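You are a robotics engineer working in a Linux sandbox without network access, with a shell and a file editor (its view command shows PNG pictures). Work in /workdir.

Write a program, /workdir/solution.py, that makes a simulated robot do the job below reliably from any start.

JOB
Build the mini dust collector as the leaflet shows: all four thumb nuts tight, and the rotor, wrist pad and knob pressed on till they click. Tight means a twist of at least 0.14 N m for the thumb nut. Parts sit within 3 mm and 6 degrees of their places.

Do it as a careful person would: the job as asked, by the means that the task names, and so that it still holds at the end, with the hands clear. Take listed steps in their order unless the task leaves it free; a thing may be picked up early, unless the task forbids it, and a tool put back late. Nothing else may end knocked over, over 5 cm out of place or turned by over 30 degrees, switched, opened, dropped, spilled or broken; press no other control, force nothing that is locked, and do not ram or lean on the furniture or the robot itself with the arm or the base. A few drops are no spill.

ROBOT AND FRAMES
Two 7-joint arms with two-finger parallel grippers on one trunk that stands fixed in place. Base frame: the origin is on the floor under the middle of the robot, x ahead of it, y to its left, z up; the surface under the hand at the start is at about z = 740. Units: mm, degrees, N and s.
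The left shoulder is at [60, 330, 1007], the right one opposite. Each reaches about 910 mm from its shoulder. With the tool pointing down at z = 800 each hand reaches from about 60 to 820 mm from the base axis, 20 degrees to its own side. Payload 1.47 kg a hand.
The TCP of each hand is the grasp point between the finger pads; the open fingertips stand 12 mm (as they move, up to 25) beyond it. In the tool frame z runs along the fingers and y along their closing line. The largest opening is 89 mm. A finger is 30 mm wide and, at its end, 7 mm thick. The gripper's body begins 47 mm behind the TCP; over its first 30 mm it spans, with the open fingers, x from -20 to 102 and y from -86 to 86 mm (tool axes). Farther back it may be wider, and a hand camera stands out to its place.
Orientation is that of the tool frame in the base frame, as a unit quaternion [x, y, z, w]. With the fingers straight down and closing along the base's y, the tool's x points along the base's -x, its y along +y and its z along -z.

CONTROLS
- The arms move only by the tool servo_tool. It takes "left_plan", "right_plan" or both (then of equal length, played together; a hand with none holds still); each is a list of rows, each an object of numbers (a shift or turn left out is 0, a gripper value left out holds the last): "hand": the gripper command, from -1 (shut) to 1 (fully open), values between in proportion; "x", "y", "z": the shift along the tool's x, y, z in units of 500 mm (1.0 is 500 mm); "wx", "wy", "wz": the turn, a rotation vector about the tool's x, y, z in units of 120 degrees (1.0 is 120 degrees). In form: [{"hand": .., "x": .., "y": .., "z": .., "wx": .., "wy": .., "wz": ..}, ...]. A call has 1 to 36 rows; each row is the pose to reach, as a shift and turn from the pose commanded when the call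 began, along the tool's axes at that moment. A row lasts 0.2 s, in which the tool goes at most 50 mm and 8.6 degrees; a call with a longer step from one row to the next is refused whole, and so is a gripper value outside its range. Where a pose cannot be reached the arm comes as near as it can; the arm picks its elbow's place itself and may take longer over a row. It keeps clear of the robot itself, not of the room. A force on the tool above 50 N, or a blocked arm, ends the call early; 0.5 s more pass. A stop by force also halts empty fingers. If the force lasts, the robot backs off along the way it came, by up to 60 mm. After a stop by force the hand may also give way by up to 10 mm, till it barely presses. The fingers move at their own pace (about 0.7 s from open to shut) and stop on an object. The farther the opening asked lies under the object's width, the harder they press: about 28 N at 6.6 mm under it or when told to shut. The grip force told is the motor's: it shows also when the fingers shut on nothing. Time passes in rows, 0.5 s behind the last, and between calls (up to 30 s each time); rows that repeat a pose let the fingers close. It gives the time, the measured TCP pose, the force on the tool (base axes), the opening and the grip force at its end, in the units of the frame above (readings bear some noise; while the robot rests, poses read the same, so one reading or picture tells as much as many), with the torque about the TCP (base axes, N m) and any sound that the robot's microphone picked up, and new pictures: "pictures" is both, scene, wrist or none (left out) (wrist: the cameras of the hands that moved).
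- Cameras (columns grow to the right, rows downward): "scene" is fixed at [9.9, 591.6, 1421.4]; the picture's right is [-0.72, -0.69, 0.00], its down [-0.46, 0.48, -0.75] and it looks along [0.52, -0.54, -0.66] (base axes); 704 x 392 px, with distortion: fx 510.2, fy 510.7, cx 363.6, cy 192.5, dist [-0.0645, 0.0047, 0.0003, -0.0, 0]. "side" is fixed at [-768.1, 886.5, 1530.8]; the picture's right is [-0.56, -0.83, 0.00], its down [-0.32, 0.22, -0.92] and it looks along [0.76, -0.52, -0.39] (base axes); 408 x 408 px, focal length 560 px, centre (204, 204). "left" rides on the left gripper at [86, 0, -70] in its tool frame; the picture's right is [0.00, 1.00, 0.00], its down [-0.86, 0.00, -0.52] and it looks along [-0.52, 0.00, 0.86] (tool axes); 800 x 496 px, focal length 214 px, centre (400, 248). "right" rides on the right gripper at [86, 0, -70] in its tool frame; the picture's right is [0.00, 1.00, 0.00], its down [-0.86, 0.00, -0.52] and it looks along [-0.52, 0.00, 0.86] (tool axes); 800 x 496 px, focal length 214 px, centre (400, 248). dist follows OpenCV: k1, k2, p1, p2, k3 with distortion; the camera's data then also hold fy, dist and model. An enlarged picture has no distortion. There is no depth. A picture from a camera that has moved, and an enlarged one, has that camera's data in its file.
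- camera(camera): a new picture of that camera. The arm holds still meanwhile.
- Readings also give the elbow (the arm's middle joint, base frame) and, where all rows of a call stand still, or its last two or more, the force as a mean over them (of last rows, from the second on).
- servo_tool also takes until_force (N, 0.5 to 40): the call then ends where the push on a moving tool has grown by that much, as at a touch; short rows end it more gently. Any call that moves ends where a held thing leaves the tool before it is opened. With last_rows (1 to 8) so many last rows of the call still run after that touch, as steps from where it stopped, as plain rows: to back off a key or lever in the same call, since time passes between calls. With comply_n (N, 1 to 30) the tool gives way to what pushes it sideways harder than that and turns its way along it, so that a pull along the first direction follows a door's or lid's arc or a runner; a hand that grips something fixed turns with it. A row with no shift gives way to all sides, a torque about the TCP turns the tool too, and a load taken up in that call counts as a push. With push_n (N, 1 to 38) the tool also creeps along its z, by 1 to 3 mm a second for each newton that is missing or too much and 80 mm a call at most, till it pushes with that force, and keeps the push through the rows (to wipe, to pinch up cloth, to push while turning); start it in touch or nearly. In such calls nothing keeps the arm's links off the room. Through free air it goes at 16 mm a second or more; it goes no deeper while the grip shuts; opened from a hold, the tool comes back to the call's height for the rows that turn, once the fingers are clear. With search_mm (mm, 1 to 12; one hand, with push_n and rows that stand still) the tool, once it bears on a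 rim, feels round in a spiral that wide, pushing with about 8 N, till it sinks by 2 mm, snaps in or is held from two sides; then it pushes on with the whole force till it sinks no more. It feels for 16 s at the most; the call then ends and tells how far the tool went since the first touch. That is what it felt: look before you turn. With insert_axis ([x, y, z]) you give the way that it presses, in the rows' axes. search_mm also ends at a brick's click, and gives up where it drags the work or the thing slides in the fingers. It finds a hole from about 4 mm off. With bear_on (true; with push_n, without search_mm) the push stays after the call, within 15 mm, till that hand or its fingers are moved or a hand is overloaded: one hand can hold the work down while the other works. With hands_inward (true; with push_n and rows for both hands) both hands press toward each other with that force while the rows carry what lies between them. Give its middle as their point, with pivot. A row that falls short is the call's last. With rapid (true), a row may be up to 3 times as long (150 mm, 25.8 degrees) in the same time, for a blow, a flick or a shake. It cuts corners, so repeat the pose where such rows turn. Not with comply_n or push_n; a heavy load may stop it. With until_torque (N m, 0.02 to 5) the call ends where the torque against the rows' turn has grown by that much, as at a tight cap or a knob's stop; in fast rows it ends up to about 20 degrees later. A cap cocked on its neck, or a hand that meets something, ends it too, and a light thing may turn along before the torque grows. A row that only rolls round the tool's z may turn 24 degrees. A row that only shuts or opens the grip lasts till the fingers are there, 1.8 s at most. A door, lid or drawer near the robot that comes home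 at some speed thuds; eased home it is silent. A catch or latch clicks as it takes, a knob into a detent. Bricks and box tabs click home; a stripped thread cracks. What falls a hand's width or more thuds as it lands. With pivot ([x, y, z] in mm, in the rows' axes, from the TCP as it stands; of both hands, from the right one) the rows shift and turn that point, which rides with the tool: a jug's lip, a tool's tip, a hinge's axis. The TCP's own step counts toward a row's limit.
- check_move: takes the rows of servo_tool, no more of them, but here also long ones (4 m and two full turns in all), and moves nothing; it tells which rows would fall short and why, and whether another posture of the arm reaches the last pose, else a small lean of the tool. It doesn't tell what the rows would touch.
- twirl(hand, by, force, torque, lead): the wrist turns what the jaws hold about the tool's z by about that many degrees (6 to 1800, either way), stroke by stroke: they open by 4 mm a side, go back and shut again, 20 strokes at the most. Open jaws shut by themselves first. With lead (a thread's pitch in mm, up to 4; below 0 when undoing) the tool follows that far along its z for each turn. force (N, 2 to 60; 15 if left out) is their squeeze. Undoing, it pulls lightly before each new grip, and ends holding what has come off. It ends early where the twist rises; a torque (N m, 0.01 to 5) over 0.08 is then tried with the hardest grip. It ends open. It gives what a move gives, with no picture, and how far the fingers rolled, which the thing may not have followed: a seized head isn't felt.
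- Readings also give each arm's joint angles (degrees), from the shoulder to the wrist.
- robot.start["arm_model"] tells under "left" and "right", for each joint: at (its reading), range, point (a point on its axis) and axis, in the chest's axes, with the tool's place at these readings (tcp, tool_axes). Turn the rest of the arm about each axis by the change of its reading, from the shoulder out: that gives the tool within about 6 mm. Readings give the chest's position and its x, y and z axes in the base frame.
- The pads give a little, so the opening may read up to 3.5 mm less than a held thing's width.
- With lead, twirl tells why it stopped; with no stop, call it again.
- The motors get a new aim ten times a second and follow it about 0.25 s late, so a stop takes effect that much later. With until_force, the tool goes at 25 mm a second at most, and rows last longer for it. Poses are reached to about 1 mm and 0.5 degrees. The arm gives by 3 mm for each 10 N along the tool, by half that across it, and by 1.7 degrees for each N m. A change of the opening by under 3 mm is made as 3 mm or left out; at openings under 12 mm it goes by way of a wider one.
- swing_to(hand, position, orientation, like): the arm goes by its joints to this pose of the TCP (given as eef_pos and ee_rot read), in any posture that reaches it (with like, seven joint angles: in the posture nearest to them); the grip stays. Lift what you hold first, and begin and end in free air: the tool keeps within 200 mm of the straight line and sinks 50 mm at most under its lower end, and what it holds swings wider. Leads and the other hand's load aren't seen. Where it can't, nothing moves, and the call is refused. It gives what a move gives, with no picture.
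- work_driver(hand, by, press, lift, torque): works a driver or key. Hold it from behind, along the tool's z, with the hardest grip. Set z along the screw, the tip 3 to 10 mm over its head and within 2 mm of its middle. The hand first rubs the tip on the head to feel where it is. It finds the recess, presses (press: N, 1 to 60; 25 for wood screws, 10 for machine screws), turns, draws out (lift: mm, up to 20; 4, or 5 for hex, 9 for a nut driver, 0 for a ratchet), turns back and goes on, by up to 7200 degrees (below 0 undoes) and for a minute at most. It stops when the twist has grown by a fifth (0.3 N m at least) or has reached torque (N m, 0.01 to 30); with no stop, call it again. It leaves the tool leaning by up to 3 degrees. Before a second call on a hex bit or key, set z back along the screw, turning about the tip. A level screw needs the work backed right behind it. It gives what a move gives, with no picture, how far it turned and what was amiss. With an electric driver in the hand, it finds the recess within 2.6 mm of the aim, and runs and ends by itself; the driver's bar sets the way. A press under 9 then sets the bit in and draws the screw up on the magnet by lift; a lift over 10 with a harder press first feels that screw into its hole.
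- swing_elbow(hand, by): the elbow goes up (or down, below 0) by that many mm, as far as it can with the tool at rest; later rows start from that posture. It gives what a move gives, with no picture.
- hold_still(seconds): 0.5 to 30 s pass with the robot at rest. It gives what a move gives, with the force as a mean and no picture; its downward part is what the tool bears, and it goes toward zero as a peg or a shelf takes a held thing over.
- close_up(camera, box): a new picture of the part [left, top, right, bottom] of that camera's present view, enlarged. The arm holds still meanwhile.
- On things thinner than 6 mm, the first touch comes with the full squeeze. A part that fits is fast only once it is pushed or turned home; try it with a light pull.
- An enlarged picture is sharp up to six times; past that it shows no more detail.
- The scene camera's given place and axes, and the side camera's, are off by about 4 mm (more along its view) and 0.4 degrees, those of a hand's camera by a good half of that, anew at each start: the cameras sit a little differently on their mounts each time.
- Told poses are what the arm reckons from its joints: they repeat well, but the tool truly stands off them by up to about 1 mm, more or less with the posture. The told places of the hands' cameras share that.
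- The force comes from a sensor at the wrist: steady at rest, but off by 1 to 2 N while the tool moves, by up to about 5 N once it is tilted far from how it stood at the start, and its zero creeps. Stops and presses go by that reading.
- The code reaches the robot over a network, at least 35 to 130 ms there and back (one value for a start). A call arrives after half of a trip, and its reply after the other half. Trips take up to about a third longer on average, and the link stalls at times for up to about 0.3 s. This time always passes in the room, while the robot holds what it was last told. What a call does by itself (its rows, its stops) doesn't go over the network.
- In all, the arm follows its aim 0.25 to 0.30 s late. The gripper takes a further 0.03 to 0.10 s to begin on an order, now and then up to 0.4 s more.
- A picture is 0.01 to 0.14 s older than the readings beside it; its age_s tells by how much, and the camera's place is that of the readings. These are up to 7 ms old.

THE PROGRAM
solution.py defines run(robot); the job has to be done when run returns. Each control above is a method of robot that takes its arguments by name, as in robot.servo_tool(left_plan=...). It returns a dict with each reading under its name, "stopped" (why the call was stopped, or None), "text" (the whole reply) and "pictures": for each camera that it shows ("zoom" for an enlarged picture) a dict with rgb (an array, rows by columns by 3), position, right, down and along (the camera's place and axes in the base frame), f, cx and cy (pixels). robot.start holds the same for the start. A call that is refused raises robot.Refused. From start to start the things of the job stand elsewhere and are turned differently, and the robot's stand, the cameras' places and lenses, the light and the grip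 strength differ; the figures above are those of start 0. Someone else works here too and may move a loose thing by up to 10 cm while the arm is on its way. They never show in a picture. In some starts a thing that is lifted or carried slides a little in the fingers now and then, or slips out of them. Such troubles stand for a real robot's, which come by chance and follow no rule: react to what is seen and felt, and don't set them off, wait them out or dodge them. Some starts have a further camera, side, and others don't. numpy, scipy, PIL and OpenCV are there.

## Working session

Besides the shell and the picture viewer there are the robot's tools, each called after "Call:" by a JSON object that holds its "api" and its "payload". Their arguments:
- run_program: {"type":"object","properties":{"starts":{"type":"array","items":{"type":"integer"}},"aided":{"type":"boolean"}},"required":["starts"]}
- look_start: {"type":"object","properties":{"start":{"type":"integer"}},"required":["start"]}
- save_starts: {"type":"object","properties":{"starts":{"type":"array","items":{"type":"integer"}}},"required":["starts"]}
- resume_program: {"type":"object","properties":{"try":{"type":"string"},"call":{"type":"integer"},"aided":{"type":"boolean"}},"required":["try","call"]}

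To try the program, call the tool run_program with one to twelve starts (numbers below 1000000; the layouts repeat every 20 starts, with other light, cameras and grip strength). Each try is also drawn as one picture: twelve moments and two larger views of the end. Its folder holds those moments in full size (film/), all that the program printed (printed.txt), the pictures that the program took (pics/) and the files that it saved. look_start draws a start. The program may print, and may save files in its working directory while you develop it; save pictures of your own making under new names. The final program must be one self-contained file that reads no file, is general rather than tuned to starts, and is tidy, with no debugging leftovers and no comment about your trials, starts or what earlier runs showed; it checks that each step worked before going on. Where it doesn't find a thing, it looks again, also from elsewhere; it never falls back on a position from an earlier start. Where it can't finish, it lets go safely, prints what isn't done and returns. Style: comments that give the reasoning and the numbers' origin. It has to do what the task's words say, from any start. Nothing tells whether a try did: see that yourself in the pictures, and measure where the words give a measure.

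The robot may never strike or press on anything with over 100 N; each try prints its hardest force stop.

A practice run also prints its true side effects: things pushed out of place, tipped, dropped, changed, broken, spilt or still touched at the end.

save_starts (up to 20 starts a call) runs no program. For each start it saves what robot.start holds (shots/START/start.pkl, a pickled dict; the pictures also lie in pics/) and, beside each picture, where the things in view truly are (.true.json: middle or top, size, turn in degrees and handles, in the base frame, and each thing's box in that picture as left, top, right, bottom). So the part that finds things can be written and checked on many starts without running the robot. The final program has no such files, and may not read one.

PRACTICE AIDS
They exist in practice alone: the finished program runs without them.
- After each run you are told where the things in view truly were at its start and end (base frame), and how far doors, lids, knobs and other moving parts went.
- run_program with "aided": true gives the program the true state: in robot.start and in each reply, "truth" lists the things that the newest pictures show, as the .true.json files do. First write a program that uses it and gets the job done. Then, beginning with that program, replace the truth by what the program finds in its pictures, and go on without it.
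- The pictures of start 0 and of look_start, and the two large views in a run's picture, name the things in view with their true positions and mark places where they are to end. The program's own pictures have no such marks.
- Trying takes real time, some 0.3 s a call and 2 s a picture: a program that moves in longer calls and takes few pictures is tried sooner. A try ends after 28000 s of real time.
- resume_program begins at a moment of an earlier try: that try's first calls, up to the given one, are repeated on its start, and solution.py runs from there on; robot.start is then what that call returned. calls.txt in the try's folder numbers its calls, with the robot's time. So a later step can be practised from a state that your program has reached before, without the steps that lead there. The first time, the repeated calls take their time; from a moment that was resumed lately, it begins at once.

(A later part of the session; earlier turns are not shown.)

```bash
cd /workdir && cat src/00_head.py src/10_geom.py src/20_shapes.py
```

```text
"""Build the mini dust collector in the order of its leaflet.

The leaflet's steps: 1 base, 2 four dampers on the studs, 3 fan frame, 4 four thumb nuts,
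5 rotor, 6 cover (its deck over the power block), 7 filter, 8 grille (both with their
middle bar along the box), 9 knob and wrist pad.

Everything is found with the hand cameras. Colour tells roughly where a part lies; its pose
comes from fitting the edges of its measured shape to enlarged pictures. A part is measured
again in the fingers, set in by feel, and then checked in its place.

Units are mm, degrees, N and N m. A pose is a 4 x 4 matrix.
"""
import itertools
from functools import cached_property, lru_cache

import cv2
import numpy as np
from scipy.spatial import ConvexHull
from scipy.spatial.transform import Rotation


class Trouble(Exception):
    """An attempt did not work; it may be tried again."""


# ---------------------------------------------------------------- geometry

inv = np.linalg.inv
norm = np.linalg.norm


def shift(x=0.0, y=0.0, z=0.0):
    pose = np.eye(4)
    pose[:3, 3] = x, y, z
    return pose


def turn(x=0.0, y=0.0, z=0.0):
    """The turn by a rotation vector."""
    pose = np.eye(4)
    pose[:3, :3] = cv2.Rodrigues(np.radians([x, y, z]))[0]
    return pose


def apply(pose, points):
    return np.asarray(points, float) @ pose[:3, :3].T + pose[:3, 3]


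def unit(vectors):
    return vectors / np.maximum(norm(vectors, axis=-1, keepdims=True), 1e-9)


def wrap(angle):
    return (angle + 180) % 360 - 180


def bearing(vector):
    return np.degrees(np.arctan2(vector[1], vector[0]))


def rotvec(pose):
    return Rotation.from_matrix(pose[:3, :3]).as_rotvec(degrees=True)


def yaw_of(pose):
    """The turn about the vertical, read off the y axis (a hand's closing line)."""
    return wrap(bearing(pose[:3, 1]) - 90)


def tilt_of(pose):
    return np.degrees(np.arccos(np.clip(pose[2, 2], -1, 1)))


def level(pose):
    return shift(*pose[:3, 3]) @ turn(z=yaw_of(pose))


def about(point, motion):
    return shift(*point) @ motion @ shift(*-np.asarray(point))


def grid(*axes):
    return np.stack(np.meshgrid(*axes, indexing="ij"), -1).reshape(-1, len(axes))


def steps(limit, step):
    """Values from -limit to limit, zero among them."""
    count = int(limit / step + 1e-6)
    return np.arange(-count, count + 1) * step


# ---------------------------------------------------------------- shapes

class Body:
    """A convex body: the hull of some points, grown by the radius of its rounded edges."""

    def __init__(self, points, rounding=0.0):
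        self.points = np.asarray(points, float)
        self.rounding = rounding
        self.planes = np.unique(ConvexHull(self.points).equations.round(6), axis=0)
        self.middle = self.points.mean(0)
        self.radius = norm(self.points - self.middle, axis=1).max() + rounding

    def heights(self, points):
        """How far the points lie outside each face."""
        return points @ self.planes[:, :3].T + self.planes[:, 3] - self.rounding

    def hides(self, eye, points, margin):
        """Which lines of sight from the eye to the points pass through the grown body."""
        start = self.heights(eye) - margin
        change = self.heights(points) - margin - start
        cross = -start / np.where(np.abs(change) < 1e-9, 1e-9, change)
        falling = change <= -1e-9
        enter = np.where(falling, cross, 0).max(1)
        leave = np.where(falling, 1, cross).min(1)
        return enter < leave

    def surface(self, spacing=6.0):
        """Points spread over the body's surface."""
        low, high = self.points.min(0) - self.rounding, self.points.max(0) + self.rounding
        points = grid(*[np.linspace(a, b, int((b - a) / spacing) + 2) for a, b in zip(low, high)])
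        height = self.heights(points).max(1)
        return np.vstack([self.points, points[(height < 0.1) & (height > -0.7 * spacing)]])

    def outline(self, eye, spacing):
        """Edge samples round the body as the eye sees it."""
        along = unit(self.middle - eye)
        across = unit(np.cross(along, np.eye(3)[np.abs(along).argmin()]))
        seen = (self.points - eye) @ np.column_stack([across, np.cross(along, across), along])
        corners = self.points[ConvexHull(seen[:, :2] / seen[:, 2:]).vertices]
        edges = chain(np.vstack([corners, corners[:1]]), spacing)
        edges[:, :3] += self.rounding * unit(np.cross(edges[:, 3:], edges[:, :3] - eye))
        return edges


def chain(corners, spacing):
    """Edge samples (a point and a direction in each row) along a line of corners."""
    corners = np.asarray(corners, float)
    sides = np.diff(corners, axis=0)
    ends = np.concatenate([[0], np.cumsum(norm(sides, axis=1))])
    count = max(3, int(ends[-1] / spacing))
    at = (np.arange(count) + 0.5) * ends[-1] / count
    side = np.searchsorted(ends, at) - 1
    way = unit(sides[side])
    return np.hstack([corners[side] + way * (at - ends[side])[:, None], way])


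def circle(radius, z, x=0.0, y=0.0, count=48):
    angle = np.linspace(0, 2 * np.pi, count + 1)
    return np.column_stack([x + radius * np.cos(angle), y + radius * np.sin(angle),
                            np.full(count + 1, z)])


def ring(radius, z, x=0.0, y=0.0):
    return chain(circle(radius, z, x, y, 96), max(0.9, radius / 8))


def rectangle(xs, ys, z):
    return chain([(xs[i], ys[j], z) for i, j in ((0, 0), (1, 0), (1, 1), (0, 1), (0, 0))], 4)


def box(xs, ys, zs, rounding=0.0):
    return Body(grid(*[(min(v) + rounding, max(v) - rounding) for v in (xs, ys, zs)]), rounding)


def drum(radius, zs, x=0.0, y=0.0, rounding=0.0):
    ends = (zs[0] + rounding, zs[1] - rounding)
    return Body(np.vstack([circle(radius - rounding, z, x, y)[1:] for z in ends]), rounding)


class Shape:
    """What the cameras see of a thing and what a hand must keep clear of.

    bodies are solid and show their outline; fillers are solid only; skins show an outline
    only; marks are edge samples that lie on the surface.
    """

    def __init__(self, bodies=(), marks=(), fillers=(), skins=()):
        self.solids = [*bodies, *fillers]
        self.outlined = [*bodies, *skins]
        self.marks = list(marks)
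        every = [*self.solids, *skins]
        low = np.min([b.points.min(0) - b.rounding for b in every], axis=0)
        high = np.max([b.points.max(0) + b.rounding for b in every], axis=0)
        self.corners = grid(*zip(low, high))
        self.middle = (low + high) / 2
        self.size = high - low
        self.radius = max(norm((b.points - self.middle)[:, :2], axis=1).max() + b.rounding
                          for b in every)

    @cached_property
    def surface(self):
        return np.vstack([body.surface() for body in self.solids])

    def hides(self, eye, points, margin):
        hidden = np.zeros(len(points), bool)
        for body in self.solids:
            # The faces of a rounded body meet in corners that the body itself lacks.
            hidden |= body.hides(eye, points, margin - 0.45 * body.rounding)
        return hidden

    def edges(self, eye):
        edges = np.vstack([b.outline(eye, np.clip(b.radius / 14, 0.9, 4)) for b in self.outlined]
                          + self.marks)
        return edges[~self.hides(eye, edges[:, :3], -0.15)]


# The parts' sizes are measured from calibrated pictures. Each part's origin is the middle of
# its foot; y runs along the box, from the power block or deck toward the fan.
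BOTH = np.array([-1, 1])
FAN_Y = 22.0
HOLES = grid(41.25 * BOTH, 41.25 * BOTH)
STUDS = HOLES + [0, FAN_Y]
STUD_TOP = 54.0
MAT_HEIGHT = 6.0

PLATE = box(70 * BOTH, 92.5 * BOTH, (0, 8))
POWER_BLOCK = box(33 * BOTH, (-75.3, -42.3), (8, 22.3), 0.8)
LIPS = ([box((60 * s, 66.6 * s), 79 * BOTH, (8, 16)) for s in BOTH]
        + [box(57 * BOTH, (82.6 * s, 89.1 * s), (8, 16)) for s in BOTH])
STUD_BODIES = [Body(np.vstack([circle(r, z, x, y, 24)[1:]
                               for r, z in ((2.95, 12), (2.95, 52), (2.2, STUD_TOP))]))
               for x, y in STUDS]
COVER_WALLS = ([box((57 * s, 70 * s), 92.5 * BOTH, (0, 71)) for s in BOTH]
               + [box(70 * BOTH, ys, (0, 71)) for ys in ((-92.5, -35), (79, 92.5))])
FRAME_WALLS = [Body(apply(turn(z=angle), grid(xs, ys, (0, 20))))
               for start, xs, ys in ((0, (43.2, 49), (-49, 49)), (45, (43.2, 56), (-13, 13)))
               for angle in range(start, 360, 90)]
FILTER_WALLS = [Body(apply(turn(z=angle), grid((52, 56), (-56, 56), (0, 13))))
                for angle in range(0, 360, 90)]

SHAPES = {
    "base": Shape([PLATE, POWER_BLOCK, *STUD_BODIES], [ring(7.1, 12, x, y) for x, y in STUDS],
                  LIPS),
    "damper": Shape([drum(8, (0, 12), rounding=0.7)], [ring(3.5, 0), ring(3.5, 12)]),
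    "frame": Shape(marks=[ring(43.1, 20), ring(10.6, 16), *[ring(3.75, 20, x, y) for x, y in HOLES]],
                   fillers=[*FRAME_WALLS, drum(12, (0, 16), rounding=1.5)],
                   skins=[box(49 * BOTH, 49 * BOTH, (0, 20), 0.5)]),
    "nut": Shape([drum(11.1, (3.3, 16), rounding=0.8), drum(6.8, (0, 4), rounding=0.5)],
                 [ring(3.2, 0), ring(3.2, 16)]),
    "rotor": Shape([drum(17, (13, 28), rounding=1)], [ring(9, 28)], [drum(40, (0, 15))]),
    "cover": Shape(marks=[rectangle(57 * BOTH, FAN_Y + 57 * BOTH, 71)],
                   fillers=[*COVER_WALLS, box((-43, 7), (-68, -60), (71, 78)),
                            drum(3, (71, 80), 48, -64)],
                   skins=[box(70 * BOTH, 92.5 * BOTH, (0, 71))]),
    "filter": Shape(marks=[rectangle((6 * s, 52 * s), 52 * BOTH, 13) for s in BOTH],
                    fillers=[*FILTER_WALLS, box(6 * BOTH, 56 * BOTH, (0, 13)),
                             box(56 * BOTH, 56 * BOTH, (0, 3))],
                    skins=[box(56 * BOTH, 56 * BOTH, (0, 13), 0.3)]),
    "grille": Shape([box(56 * BOTH, 56 * BOTH, (0, 3)), box(6 * BOTH, 14 * BOTH, (2, 16), 1)],
                    [rectangle((7.1 * s, 51 * s), 51 * BOTH, 3) for s in BOTH]),
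    "knob": Shape([drum(12.1, (0, 16), rounding=1.5)], [ring(8.4, 16)]),
    "pad": Shape([box(42 * BOTH, 15 * BOTH, (0, 17), 3)]),
    # An A3 sheet that leans back by 30 degrees on a flat foot; y points to its back.
    "leaflet": Shape(fillers=[Body([(x, b, z) for x in (-210, 210) for b in (y, y + 15)
                                    for z in (0, 1 + 1.73 * b)]) for y in range(0, 150, 15)],
                     skins=[Body([(x, y, z) for x in (-211, 211)
                                  for y, z in ((-3, 0), (0, 2), (150, 260), (153, 260))])]),
}


def fingertip(gap):
    """How far the fingertips stand beyond the TCP: they swing on links 55 mm long."""
    return np.sqrt(55 ** 2 - (gap / 2 - 8.94) ** 2) - 30.4


@lru_cache(maxsize=None)
def hand_shape(gap):
    """The gripper at an opening, in the tool frame, as measured with the hand cameras."""
    y, z = gap / 2, fingertip(gap)
    solids = [box((-24, 24.6), 58 * BOTH, (-80, -47.2))]
    lines = [[(24.67, -14, -47.08), (24.67, 14, -47.08)]]
    for s in BOTH:
        link = [(y + 4, z - 44), (y + 19, z - 44), (y + 34, z - 66), (y + 4, z - 66)]
        solids += [box(15.8 * BOTH, (s * y, s * (y + 6.9)), (z - 48, z), 1.5),
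                   box(8 * BOTH, (s * (y + 7), s * (y + 13.9)), (z - 48, z - 10)),
                   Body([(x, s * a, b) for x in (-14, 14) for a, b in link]),
                   box(8 * BOTH, (s * 20, s * min(88, y + 60)), (-80, z - 64))]
        edges = [[(16.1, 6.95, -6), (16.1, 6.95, -17)], [(14.9, 2.9, -0.96), (14.9, 5.6, -0.96)],
                 [(8.1, 13.93, -16), (8.1, 13.93, -26)], [(10, 0.03, -1.12), (-10, 0.03, -1.12)],
                 [(-14.44, 0.03, -7), (-14.44, 0.03, -37)]]
        if gap < 50:
            edges.append([(8.37, 20.5, -46.96), (8.37, 26.5, -52.96)])
        lines += list((np.array(edges) + [0, y, z]) * [1, s, 1])
    return Shape(marks=[chain(line, 1) for line in lines], fillers=solids)



# What lies behind the gripper: its housing, the camera and the wrist.
WRIST = Shape(fillers=[box(38 * BOTH, 62 * BOTH, (-150, -80)), drum(50, (-300, -150)),
                       box((30, 116), 26 * BOTH, (-125, -60))])
```

```bash
cd /workdir && cat src/30_vision.py src/40_arm.py
```

```text
# ---------------------------------------------------------------- pictures and edge fitting

# A hand camera's told place and axes (right, down, along) in the tool frame.
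TOLD_MOUNT = shift(85.65, 0, -70.7) @ turn(y=-31.2) @ turn(z=90)
PICTURE_SIZE = np.array([800, 496])
FOCAL_LENGTH = 213.7


def sample(image, pixels):
    flat = pixels.reshape(-1, pixels.shape[-2], 2).astype(np.float32)
    values = cv2.remap(image, flat, None, cv2.INTER_LINEAR, borderMode=cv2.BORDER_REPLICATE)
    return values.reshape(pixels.shape[:-1] + image.shape[2:])


class View:
    """A hand camera's picture, with the tool's pose and what may hide things in it."""

    def __init__(self, picture, mount, gap):
        told = shift(*picture["position"])
        axes = np.column_stack([picture[k] for k in ("right", "down", "along")])
        told[:3, :3] = Rotation.from_matrix(axes).as_matrix()
        self.tool = told @ inv(TOLD_MOUNT)
        self.pose = self.tool @ mount
        self.gap = gap
        self.focal = picture["f"]
        self.centre = np.array([picture["cx"], picture["cy"]]) - 0.5
        self.rgb = np.asarray(picture["rgb"])
        self.blockers = [(hand_shape(round(gap)), self.tool)]
        self.blurred = {}

    def tones(self, blur):
        """Brightness and two colour differences, which count double: shadows change them less."""
        if blur not in self.blurred:
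            mix = np.float32([[0.3, 0.5, 0.2], [2, -2, 0], [1, 1, -2]])
            self.blurred[blur] = cv2.GaussianBlur(np.float32(self.rgb) @ mix.T, (0, 0), blur)
        return self.blurred[blur]

    def project(self, points):
        seen = apply(inv(self.pose), points)
        return self.centre + self.focal * seen[..., :2] / np.maximum(seen[..., 2:], 1)

    def rays(self, pixels):
        flat = (np.asarray(pixels) - self.centre) / self.focal
        return np.concatenate([flat, np.ones_like(flat[..., :1])], -1) @ self.pose[:3, :3].T

    def scale(self, point):
        """Pixels per mm at a point."""
        return self.focal / max(apply(inv(self.pose), point)[2], 30)

    def shows(self, points):
        pixels = self.project(points)
        shown = ((pixels > 4) & (pixels < np.array(self.rgb.shape[1::-1]) - 5)).all(1)
        for shape, pose in self.blockers:
            back = inv(pose)
            shown &= ~shape.hides(apply(back, self.pose[:3, 3]), apply(back, points), 0.3)
        return shown

    def edges(self, shape, pose):
        """The visible edge points of a shape, and the edges' normals in the picture."""
        edges = shape.edges(apply(inv(pose), self.pose[:3, 3]))
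        edges = edges[self.shows(apply(pose, edges[:, :3]))]
        points = apply(pose, edges[:, :3])
        way = self.project(points + 0.01 * edges[:, 3:] @ pose[:3, :3].T) - self.project(points)
        return points, unit(way)[:, ::-1] * [1, -1]

    def nearest_edges(self, pixels, normals, reach):
        """How far along each normal the picture has its edge (NaN where it has none)."""
        offsets = steps(reach + 1.5, 0.5)
        line = pixels[:, None] + normals[:, None] * offsets[:, None]
        aside = normals[:, None, ::-1] * [1, -1]
        profile = sum(sample(self.tones(0.9), line + k * aside) for k in (-2, 0, 2)) / 3
        slope = norm(profile[:, 2:] - profile[:, :-2], axis=2)
        before, here, after = slope[:, :-2], slope[:, 1:-1], slope[:, 2:]
        offsets = offsets[2:-2]
        # Grain alone makes slopes of up to about 2.5 grey levels a pixel.
        merit = (here >= before) * (here > after) * (here > 2.5) * np.sqrt(here)
        merit = merit * np.exp(-(offsets / reach) ** 2)
        best = np.arange(len(pixels)), merit.argmax(1)
        bend = np.minimum(before[best] - 2 * here[best] + after[best], -1e-6)
        found = offsets[best[1]] + 0.25 * (before[best] - after[best]) / bend
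        return np.where(merit[best] > 0, found, np.nan)


def edge_scores(shape, pose, views, moves, step):
    """How well the shape's edges meet the pictures' edges after each of the shifts."""
    total, count = np.zeros(len(moves)), 0
    for view in views:
        points, normals = view.edges(shape, pose)
        if len(points) < 5:
            continue
        thin = slice(None, None, 1 + len(points) // 150)
        points, normals = points[thin], normals[thin]
        blur = float(np.clip(np.round(0.45 * step * view.scale(points.mean(0))), 1, 6))
        pixels = view.project(points + moves[:, None])
        tones = view.tones(blur)
        across, along = (norm(sample(tones, pixels + blur * way) - sample(tones, pixels - blur * way),
                              axis=2) for way in (normals, normals[:, ::-1] * [1, -1]))
        # Saturating, so that many true edges outweigh a few strong wrong ones.
        total += (across / (across + 2 * along + 12)).sum(1)
        count += len(points)
    return total / max(count, 1)


def search_pose(shape, pose, views, moves, step, yaws=(0,)):
    """The best of the given shifts and turns about the vertical, and its score."""
    best = (-1.0, pose)
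    for yaw in yaws:
        turned = about(apply(pose, shape.middle), turn(z=yaw)) @ pose
        scores = edge_scores(shape, turned, views, moves, step)
        if scores.max() > best[0]:
            best = (scores.max(), shift(*moves[scores.argmax()]) @ turned)
    return best


def fit_pose(shape, pose, views, slack, reach=2.0):
    """Draw a shape's edges onto the pictures' edges, from within reach (mm) of them.

    slack tells how far the pose may be off: three shifts and three turns, in base axes.
    Returns the pose and the share of its edge samples that the pictures bear out.
    """
    start, middle = pose, apply(pose, shape.middle)
    stiffness = np.diag(1 / np.asarray(slack, float) ** 2)
    change, share = np.zeros(6), 0.0
    for part in (1, 0.7, 0.45, 0.3, 0.2, 0.1):
        slopes, misses, widths = [], [], []
        for view in views:
            points, normals = view.edges(shape, pose)
            if len(points) < 5:
                continue
            pixels = view.project(points)
            width = max(2.5, part * reach * view.scale(points.mean(0)))
            by_shift = np.column_stack([((view.project(points + 0.01 * axis) - pixels)
                                         * normals).sum(1) / 0.01 for axis in np.eye(3)])
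            by_turn = np.radians(np.cross(points - middle - change[:3], by_shift))
            slopes.append(np.hstack([by_shift, by_turn]))
            misses.append(view.nearest_edges(pixels, normals, width))
            widths.append(np.full(len(points), width))
        if not slopes:
            return start, 0.0
        miss = np.concatenate(misses)
        found = np.isfinite(miss)
        slope, miss, width = np.vstack(slopes)[found], miss[found], np.concatenate(widths)[found]
        step = np.zeros(6)
        for narrowing in (1, 0.6, 0.4, 0.3):
            weight = 1 / (1 + ((miss - slope @ step) / (narrowing * width)) ** 2) ** 2
            # Neighbouring samples err alike, so each counts as good to only 2 pixels.
            weighted = slope.T * weight / 2 ** 2
            step = np.linalg.solve(weighted @ slope + stiffness, weighted @ miss - stiffness @ change)
        change += step
        pose = about(middle, shift(*change[:3]) @ turn(*change[3:])) @ start
        # The told camera places scatter by about 0.2 mm.
        allowed = 0.6 + 0.25 * norm(slope[:, :3], axis=1)
        share = (np.abs(miss - slope @ step) < allowed).sum() / len(found)
    return pose, share


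class FingerView(View):
    """A picture of the hand's own fingers, in the tool frame."""

    def __init__(self, picture, gap):
        super().__init__(picture, TOLD_MOUNT, gap)
        self.pose = TOLD_MOUNT
        self.marks = np.vstack(hand_shape(gap).marks)

    def edges(self, shape, pose):
        points = apply(pose, self.marks[:, :3])
        way = self.project(points + 0.01 * self.marks[:, 3:]) - self.project(points)
        return points, unit(way)[:, ::-1] * [1, -1]


def mount_from_fingers(views):
    """Where the camera truly sits on the hand; it is some mm off its told place."""
    shape = hand_shape(0)
    _, pose = search_pose(shape, np.eye(4), views, grid(steps(10, 1), steps(6, 1), steps(12, 1)), 1)
    pose, share = fit_pose(shape, pose, views, [3, 3, 3, 0.25, 0.25, 0.25], 1.5)
    return inv(pose) @ TOLD_MOUNT, share



# ---------------------------------------------------------------- arms

WIDEST = 88.8
# From the arm model. The wrist joint lies behind the TCP and to one side of the tool's axis.
UPPER_ARM, FOREARM, FOREARM_CRANK = 297.7, 351.2, np.radians(12.7)
WRIST_BEHIND, WRIST_ASIDE = 247.0, 76.0
# Planned poses keep 12 mm from the full stretch, and 25 degrees from the last joint's limit.
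ARM_SPAN, WIDEST_ROLL = UPPER_ARM + FOREARM - 12, 150


def down(point, yaw=0.0, pitch=0.0):
    """The tool pointing down. At yaw 0 its camera looks ahead; a pitch raises the camera's side."""
    return shift(*point) @ turn(z=yaw) @ turn(y=180 + pitch)


class Link:
    """Makes the robot's calls and keeps its newest readings."""

    def __init__(self, robot):
        self.robot = robot
        self.readings = robot.start

    def call(self, control, **arguments):
        self.readings = getattr(self.robot, control)(**arguments)
        return self.readings


class Arm:
    def __init__(self, link, side):
        self.link, self.side = link, side
        self.sign = 1 if side == "left" else -1
        start = link.robot.start
        self.shoulder = np.add(start["chest position"], np.array([60, 330 * self.sign, 0])
                               @ np.array(start["chest axes"]))
        self.aim = self.pose
        self.mount = TOLD_MOUNT
        self.load = self.hold = None

    def read(self, name):
        return np.array(self.link.readings[f"{self.side}_{name}"], float)

    @property
    def pose(self):
        pose = shift(*self.read("eef_pos"))
        pose[:3, :3] = Rotation.from_quat(self.read("ee_rot")).as_matrix()
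        return pose

    @property
    def gap(self):
        return float(np.clip(self.read("finger_gap"), 0, WIDEST))

    def surface(self, gap):
        """Points on the hand and on what it holds, in the tool frame."""
        held = [apply(self.hold, self.load.shape.surface)] if self.load else []
        return np.vstack([hand_shape(round(gap)).surface, WRIST.surface, *held])

    def outward(self, point):
        return bearing(np.asarray(point) - self.shoulder)

    def posture(self, pose):
        """With the elbow up: the span to the wrist, the wrist's bend (as a sine) and its roll."""
        axis = pose[:3, 2]
        behind = apply(pose, (0, 0, -WRIST_BEHIND)) - self.shoulder
        forearm = unit(behind)
        for _ in range(3):
            aside = unit(forearm - axis * (axis @ forearm))
            wrist = behind - WRIST_ASIDE * aside
            span = norm(wrist)
            cosine = (FOREARM ** 2 + span ** 2 - UPPER_ARM ** 2) / (2 * FOREARM * span)
            slope = np.arcsin(wrist[2] / span) - np.arccos(min(cosine, 1)) - FOREARM_CRANK
            out = unit(wrist[:2])
            forearm = np.append(out * np.cos(slope), np.sin(slope))
        bend = axis @ np.append(out * np.sin(slope), -np.cos(slope))
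        return span, bend, bearing(aside @ pose[:3, :3])

    def roll(self, pose):
        """About the last joint's angle at a pose: zero with the camera on the far side."""
        return self.posture(pose)[2]

    def strain(self, pose):
        """0 for an easy pose, growing toward the arm's limits, and infinite beyond them."""
        span, bend, roll = self.posture(pose)
        if not 175 < span < ARM_SPAN or bend < 0.1 or abs(roll) > WIDEST_ROLL:
            return np.inf
        return max(0, span - ARM_SPAN + 30) / 30 + max(0, abs(roll) - WIDEST_ROLL + 30) / 60

    def path(self, goal, step=45.0, start=None):
        """Poses on the straight way to a goal, turning the way that the last joint can go."""
        if start is None:
            start, joint = self.aim, self.sign * self.read("joint angles")[6]
            roll = joint + wrap(self.roll(start) - joint)
        else:
            roll = self.roll(start)
        swing = wrap(yaw_of(goal) - yaw_of(start))
        if abs(swing) > 20:
            swing += 360 * round((self.roll(goal) - roll - swing) / 360)
        lean = rotvec(inv(turn(z=swing) @ start) @ goal)
        way = goal[:3, 3] - start[:3, 3]
        count = int(max(norm(way) / step, np.hypot(swing, 1.3 * norm(lean)) / 8)) + 1
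        return [shift(*t * way) @ about(start[:3, 3], turn(z=t * swing)) @ start @ turn(*t * lean)
                for t in np.arange(1, count + 1) / count]

    def play(self, poses, gap=None, **options):
        """One servo call through the poses. Returns why it was stopped, or None."""
        rows = []
        for pose in poses:
            change = inv(self.aim) @ pose
            values = np.concatenate([change[:3, 3] / 500, rotvec(change) / 120]).round(7)
            rows.append(dict(zip(("x", "y", "z", "wx", "wy", "wz"), values.tolist())))
            if gap is not None:
                rows[-1]["hand"] = float(np.clip(2 * gap / WIDEST - 1, -1, 1))
        stopped = self.link.call("servo_tool", **{self.side + "_plan": rows}, **options)["stopped"]
        # The commanded pose isn't told; readings scatter round it, so it's drawn halfway to them.
        miss = inv(poses[-1]) @ self.pose
        if not stopped and "push_n" not in options and max(norm(miss[:3, 3]), norm(rotvec(miss))) > 8:
            stopped = "it fell short"
        self.aim = poses[-1] @ shift(*miss[:3, 3] / 2) @ turn(*rotvec(miss) / 2)
        if stopped or "push_n" in options:
            self.aim = self.pose
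        return stopped

    def follow(self, poses, gap=None):
        # Twenty rows turn less than half a turn, so their rotation vectors are unambiguous.
        for first in range(0, len(poses), 20):
            stopped = self.play(self.path(poses[first]) + poses[first + 1:first + 20], gap)
            if stopped:
                raise Trouble(f"the {self.side} arm was stopped: {stopped}")

    def move(self, goal, step=45.0, gap=None):
        self.follow(self.path(goal, step) + [goal], gap)

    def grip(self, gap):
        self.play([self.aim] * 2, gap)

    def look(self, point=None, radius=None):
        """A picture from the hand camera: all of its view, or enlarged round a point."""
        robot = self.link.robot
        if point is None:
            return View(robot.camera(camera=self.side)["pictures"][self.side], self.mount, self.gap)
        seen = apply(inv(self.pose @ self.mount), point)
        centre = PICTURE_SIZE / 2 + FOCAL_LENGTH * seen[:2] / seen[2]
        # An enlargement past six times shows no more.
        half = max(FOCAL_LENGTH * radius * norm(seen) / seen[2] ** 2, PICTURE_SIZE[1] / 12)
        centre = np.clip(centre, 20, PICTURE_SIZE - 20)
        part = np.clip([centre - half, centre + half], 0, PICTURE_SIZE).astype(int).ravel().tolist()
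        return View(robot.close_up(camera=self.side, box=part)["pictures"]["zoom"], self.mount, self.gap)

    def calibrate(self):
        """Find the camera's place on the hand from the fingers' outlines at two openings."""
        views = []
        for gap in (WIDEST, 45, 18):
            self.grip(gap)
            reply = self.link.robot.close_up(camera=self.side, box=[260, 262, 540, 436])
            views.append(FingerView(reply["pictures"]["zoom"], self.gap))
        self.mount, share = mount_from_fingers(views)
        return share
```

```bash
cd /workdir && cat src/50_scene.py src/60_motion.py src/dev_log.py src/ex4.py
```

```text
# ---------------------------------------------------------------- what is on the table

TABLE = 740.0
# The map covers all that the arms can reach, and the leaflet, in cells of 1 mm.
MAP_CORNER, MAP_SIZE = np.array([150, -850]), np.array([950, 1600])


class Thing:
    def __init__(self, kind, pose):
        self.kind, self.shape, self.pose = kind, SHAPES[kind], pose
        self.built_in = False

    @property
    def middle(self):
        return apply(self.pose, self.shape.middle)


def disc(radius):
    return cv2.getStructuringElement(cv2.MORPH_ELLIPSE, (2 * round(radius) + 1,) * 2)


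def paint(image, points, value):
    """Fill the hull of some points on the map."""
    corners = np.round(np.asarray(points)[:, 1::-1] - MAP_CORNER[::-1]).astype(np.int32)
    cv2.fillConvexPoly(image, cv2.convexHull(corners), value)


class Relief:
    """A map of heights over the table, to keep the hands clear of things."""

    def __init__(self, mats, things):
        heights = np.uint8(mats * MAT_HEIGHT)
        bodies = [apply(thing.pose, body.points + body.rounding * np.sign(body.points - body.middle))
                  for thing in things for body in thing.shape.solids]
        for points in sorted(bodies, key=lambda p: p[:, 2].max()):
            paint(heights, points, int(np.clip(round(points[:, 2].max() - TABLE), 0, 255)))
        self.widened = {0: heights}

    def headroom(self, points, margin):
        """How far the points stay above everything that lies within a margin of them sideways."""
        if margin not in self.widened:
            self.widened[margin] = cv2.dilate(self.widened[0], disc(margin))
        cells = np.clip(np.round(points[:, :2] - MAP_CORNER), 0, MAP_SIZE - 1).astype(int)
        return (points[:, 2] - TABLE - self.widened[margin][cells[:, 0], cells[:, 1]]).min()


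class Scene:
    def __init__(self):
        self.things = []
        self.mats = np.zeros(MAP_SIZE, bool)

    def of_kind(self, kind):
        return [thing for thing in self.things if thing.kind == kind]

    def relief(self, without=None):
        return Relief(self.mats, [thing for thing in self.things if thing is not without])


# ---------------------------------------------------------------- moving among the things

# Someone may have moved a loose thing, so an empty hand stays above the tallest (the cover,
# 80 mm). A load stays just above the lower ones (the rotor, 34 mm): it has less far to fall.
EMPTY_HEIGHT, CARRY_HEIGHT = TABLE + 88, TABLE + 38


def raised(pose, by):
    return shift(z=by) @ pose


def upright(pose):
    """A strongly pitched hand is straightened to travel, which keeps the wrist from flipping."""
    return pose if tilt_of(pose) > 150 else down(pose[:3, 3], yaw_of(pose))


def travel(scene, arm, goal, gap=None):
    """Take a hand to a pose in free air, by the lowest of a few ways round the things."""
    relief, start = scene.relief(arm.load), arm.aim
    points = arm.surface(arm.gap)
    if gap is not None:
        points = np.vstack([points, hand_shape(round(gap)).surface])
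    first, last = upright(start), upright(goal)
    halfway = (start[:3, 3] + goal[:3, 3]) / 2
    best = (np.inf, None)
    for spot in (None, start[:3, 3], goal[:3, 3], halfway - [120, 0, 0], halfway - [240, 0, 0]):
        turning = [] if spot is None else [shift(*spot - p[:3, 3]) @ p for p in (first, last)]
        poses = [start]
        for stop in (first, *turning, last, goal):
            if not np.allclose(stop, poses[-1]):
                poses += arm.path(stop, 22, poses[-1] if len(poses) > 1 else None)
        heights = []
        for pose in poses:
            placed = apply(pose, points)
            spare = min(relief.headroom(placed, 14) - 8,
                        placed[:, 2].min() - (CARRY_HEIGHT if arm.load else EMPTY_HEIGHT))
            heights.append(pose[2, 3] - (spare if arm.load else min(spare, 0)))
        # The arm cuts corners, so it rises a step early and sinks a step late.
        heights = [max(heights[max(i - 1, 0):i + 2]) for i in range(len(poses))]
        poses = [raised(pose, z - pose[2, 3]) for pose, z in zip(poses, heights)]
        beyond = max(0, max(arm.posture(pose)[0] for pose in poses) - ARM_SPAN)
        cost = max(heights) + len(poses) + 30 * beyond
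        if cost < best[0]:
            best = (cost, poses)
    rows = [start]
    for pose in (*best[1], goal):
        for row in arm.path(pose, 25, rows[-1]):
            # An empty hand may take two short steps in one row.
            joined = inv(rows[-2]) @ row if len(rows) > 1 and not arm.load else None
            if joined is not None and norm(joined[:3, 3]) < 48 and norm(rotvec(joined)) < 8 and \
                    unit((row - rows[-1])[:3, 3]) @ unit((rows[-1] - rows[-2])[:3, 3]) > 0.9:
                rows.pop()
            rows.append(row)
    arm.follow(rows[1:] + [goal], gap)


def viewpoints(scene, arm, point, radius):
    """Two poses side by side whose camera sees round a point past the fingers, and their cost."""
    relief, points = scene.relief(), arm.surface(WIDEST)
    distance = max(175, 2.1 * radius)
    choices = []
    for yaw, (slant, pitch) in itertools.product(range(0, 360, 20),
                                                 ((18, 0), (30, -10), (45, -22), (5, 20))):
        eye = distance * np.array([-np.sin(np.radians(slant)), 0, np.cos(np.radians(slant))])
        poses = [down(apply(shift(*point) @ turn(z=yaw), eye + [0, side * 0.33 * distance, 0]), yaw, pitch)
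                 @ shift(*-TOLD_MOUNT[:3, 3]) for side in BOTH]
        cost = sum(map(arm.strain, poses)) + abs(pitch) / 6
        if np.isfinite(cost):
            choices.append((cost + abs(arm.roll(poses[0]) - arm.roll(arm.aim)) / 200, poses))
    for cost, poses in sorted(choices, key=lambda choice: choice[0]):
        if all(relief.headroom(apply(pose, points), 14) > 8 for pose in poses):
            return cost, sorted(poses, key=lambda pose: norm((pose - arm.aim)[:3, 3]))
    return np.inf, []


# ================================================================ practice only
import pickle, time, traceback
np.set_printoptions(precision=2, suppress=True, linewidth=200)
NAME={'base':'collector base','cover':'collector cover','frame':'fan frame','grille':'grille','filter':'pleated filter','rotor':'fan rotor','knob':'speed knob','nut':'thumb nut','damper':'rubber damper','pad':'wrist pad'}
_LOG=[None]
def say(*a):
    if _LOG[0] is None: _LOG[0]=open('log.txt','w')
    print(*a,file=_LOG[0],flush=True)
class Spy:
    def __init__(s,robot):
        s._r=robot; s.start=robot.start; s._f=open('calls.pkl','wb'); s._n=0; s._keep('start',{},robot.start); s.truth=robot.start.get('truth')
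    def _keep(s,name,kw,r):
        if isinstance(r,dict):
            r=dict(r); r['pictures']={c:{k:v for k,v in p.items() if k!='rgb'}|{'sum':int(np.asarray(p['rgb']).sum(dtype=np.int64))} for c,p in r.get('pictures',{}).items()}
        pickle.dump((name,kw,r),s._f); s._f.flush()
    def __getattr__(s,name):
        f=getattr(s._r,name)
        if name=='Refused': return f
        def g(**kw):
            s._n+=1
            try: r=f(**kw)
            except s._r.Refused as e:
                s._keep(name,kw,str(e)); say(f'#{s._n}',name,'REFUSED',e); raise
            s._keep(name,kw,r)
            if r.get('truth'): s.truth=r['truth']
            h=kw.get('hand') or ('left' if 'left_plan' in kw else 'right' if 'right_plan' in kw else None)
            if name=='hold_still': h=getattr(s,'_h','left')
            if h and name!='check_move':
                s.__dict__['_h']=h
                extra=[l for l in r['text'].split('\n') if l and not l.startswith(('left_','right_','time_s','chest','left joints','right joints','stopped'))]
                rows=kw.get(h+'_plan',[{}]); R=np.eye(4);R[:3,:3]=Rotation.from_quat(r[h+'_ee_rot']).as_matrix()
                say(f'#{s._n} {r["time_s"]}s {h[0]}',name if name!='servo_tool' else f'n{len(rows)}'+(f' g{(rows[-1]["hand"]+1)*44.4:.0f}' if 'hand' in rows[-1] else ''),
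                    *[f'{k}={v}' for k,v in kw.items() if not k.endswith('_plan') and k!='hand'],'p',r[h+'_eef_pos'],f'y{yaw_of(R):.1f} t{180-tilt_of(R):.1f} q{r[h+"_joint angles"][6]:.0f}','F',r[h+'_contact_force'],'T',r[h+'_ft_torque'],'gap',r[h+'_finger_gap'],r[h+'_grip_force'],*(['STOP',r['stopped'].split('; the commanded')[0].replace('stopped in ','').replace('the force on the tool changed by as much as was asked','touch')] if r['stopped'] else []),*extra)
            else: say(f'#{s._n}',name,*kw.values() if name!='check_move' else [r['text']])
            return r
        return g
    _h='left'
def true_poses(truth):
    T={}
    for k,n in NAME.items():
        T[k]=[shift(*t['centre'][:2],t['foot_top_z'][0])@turn(z=t['yaw']) for t in truth if t['name']==n and not t['tilt']]
    return T
_main=globals().get('run')
def run(robot):
    t0=time.time()
    try: (globals().get('explore') or _main)(Spy(robot))
    except Exception: say(traceback.format_exc()); print(traceback.format_exc()[-600:])
    say('real time',round(time.time()-t0),'cpu',round(time.process_time()))
def truth_scene(truth):
    sc=Scene()
    for k,n in NAME.items():
        for t in truth:
            if t['name']==n: sc.things.append(Thing(k,shift(*t['centre'])@turn(z=t['yaw'])@shift(*-SHAPES[k].middle)))
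    return sc
def explore(robot):
    sc=truth_scene(robot.start['truth']); L=Link(robot); a=Arm(L,'left'); b=Arm(L,'right')
    c=sc.of_kind('base')[0].middle
    for y in(-60,60): sc.things.append(Thing('leaflet',shift(c[0]+110,c[1]+y,740)@turn(z=-90)))
    def park(m):
        p=(330,m.sign*450,1000); return down(p,m.outward(p)-m.sign*60)
    for m in(a,b): travel(sc,m,park(m)); say('cal',m.calibrate())
    for m in(a,b):
        for x,y in((430,420),(470,200),(430,0)):
            p=(x,m.sign*y-50,1000); travel(sc,m,down(p,m.outward(p)-m.sign*35),WIDEST); say('SURVEY'); m.look()
        ts=[t for t in sc.things if t.kind!='leaflet' and (t.kind in('base','cover','filter','grille'))==(m is b)]
        while ts:
            t=min(ts,key=lambda t:norm(t.middle-m.aim[:3,3])); ts.remove(t); r=max(65,t.shape.radius+20)
            cost,ps=viewpoints(sc,m,t.middle,r)
            for p in ps: travel(sc,m,p); say('SCAN',t.kind,*t.middle,round(cost,2)); m.look(t.middle,r)
        travel(sc,m,park(m))
    r=L.call('swing_to',hand='right',position=[330,-450,1000],orientation=Rotation.from_matrix(park(b)[:3,:3]).as_quat().tolist(),like=[-24,-20,0,130,0,70,120]); say(r['right_joint angles'])
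```

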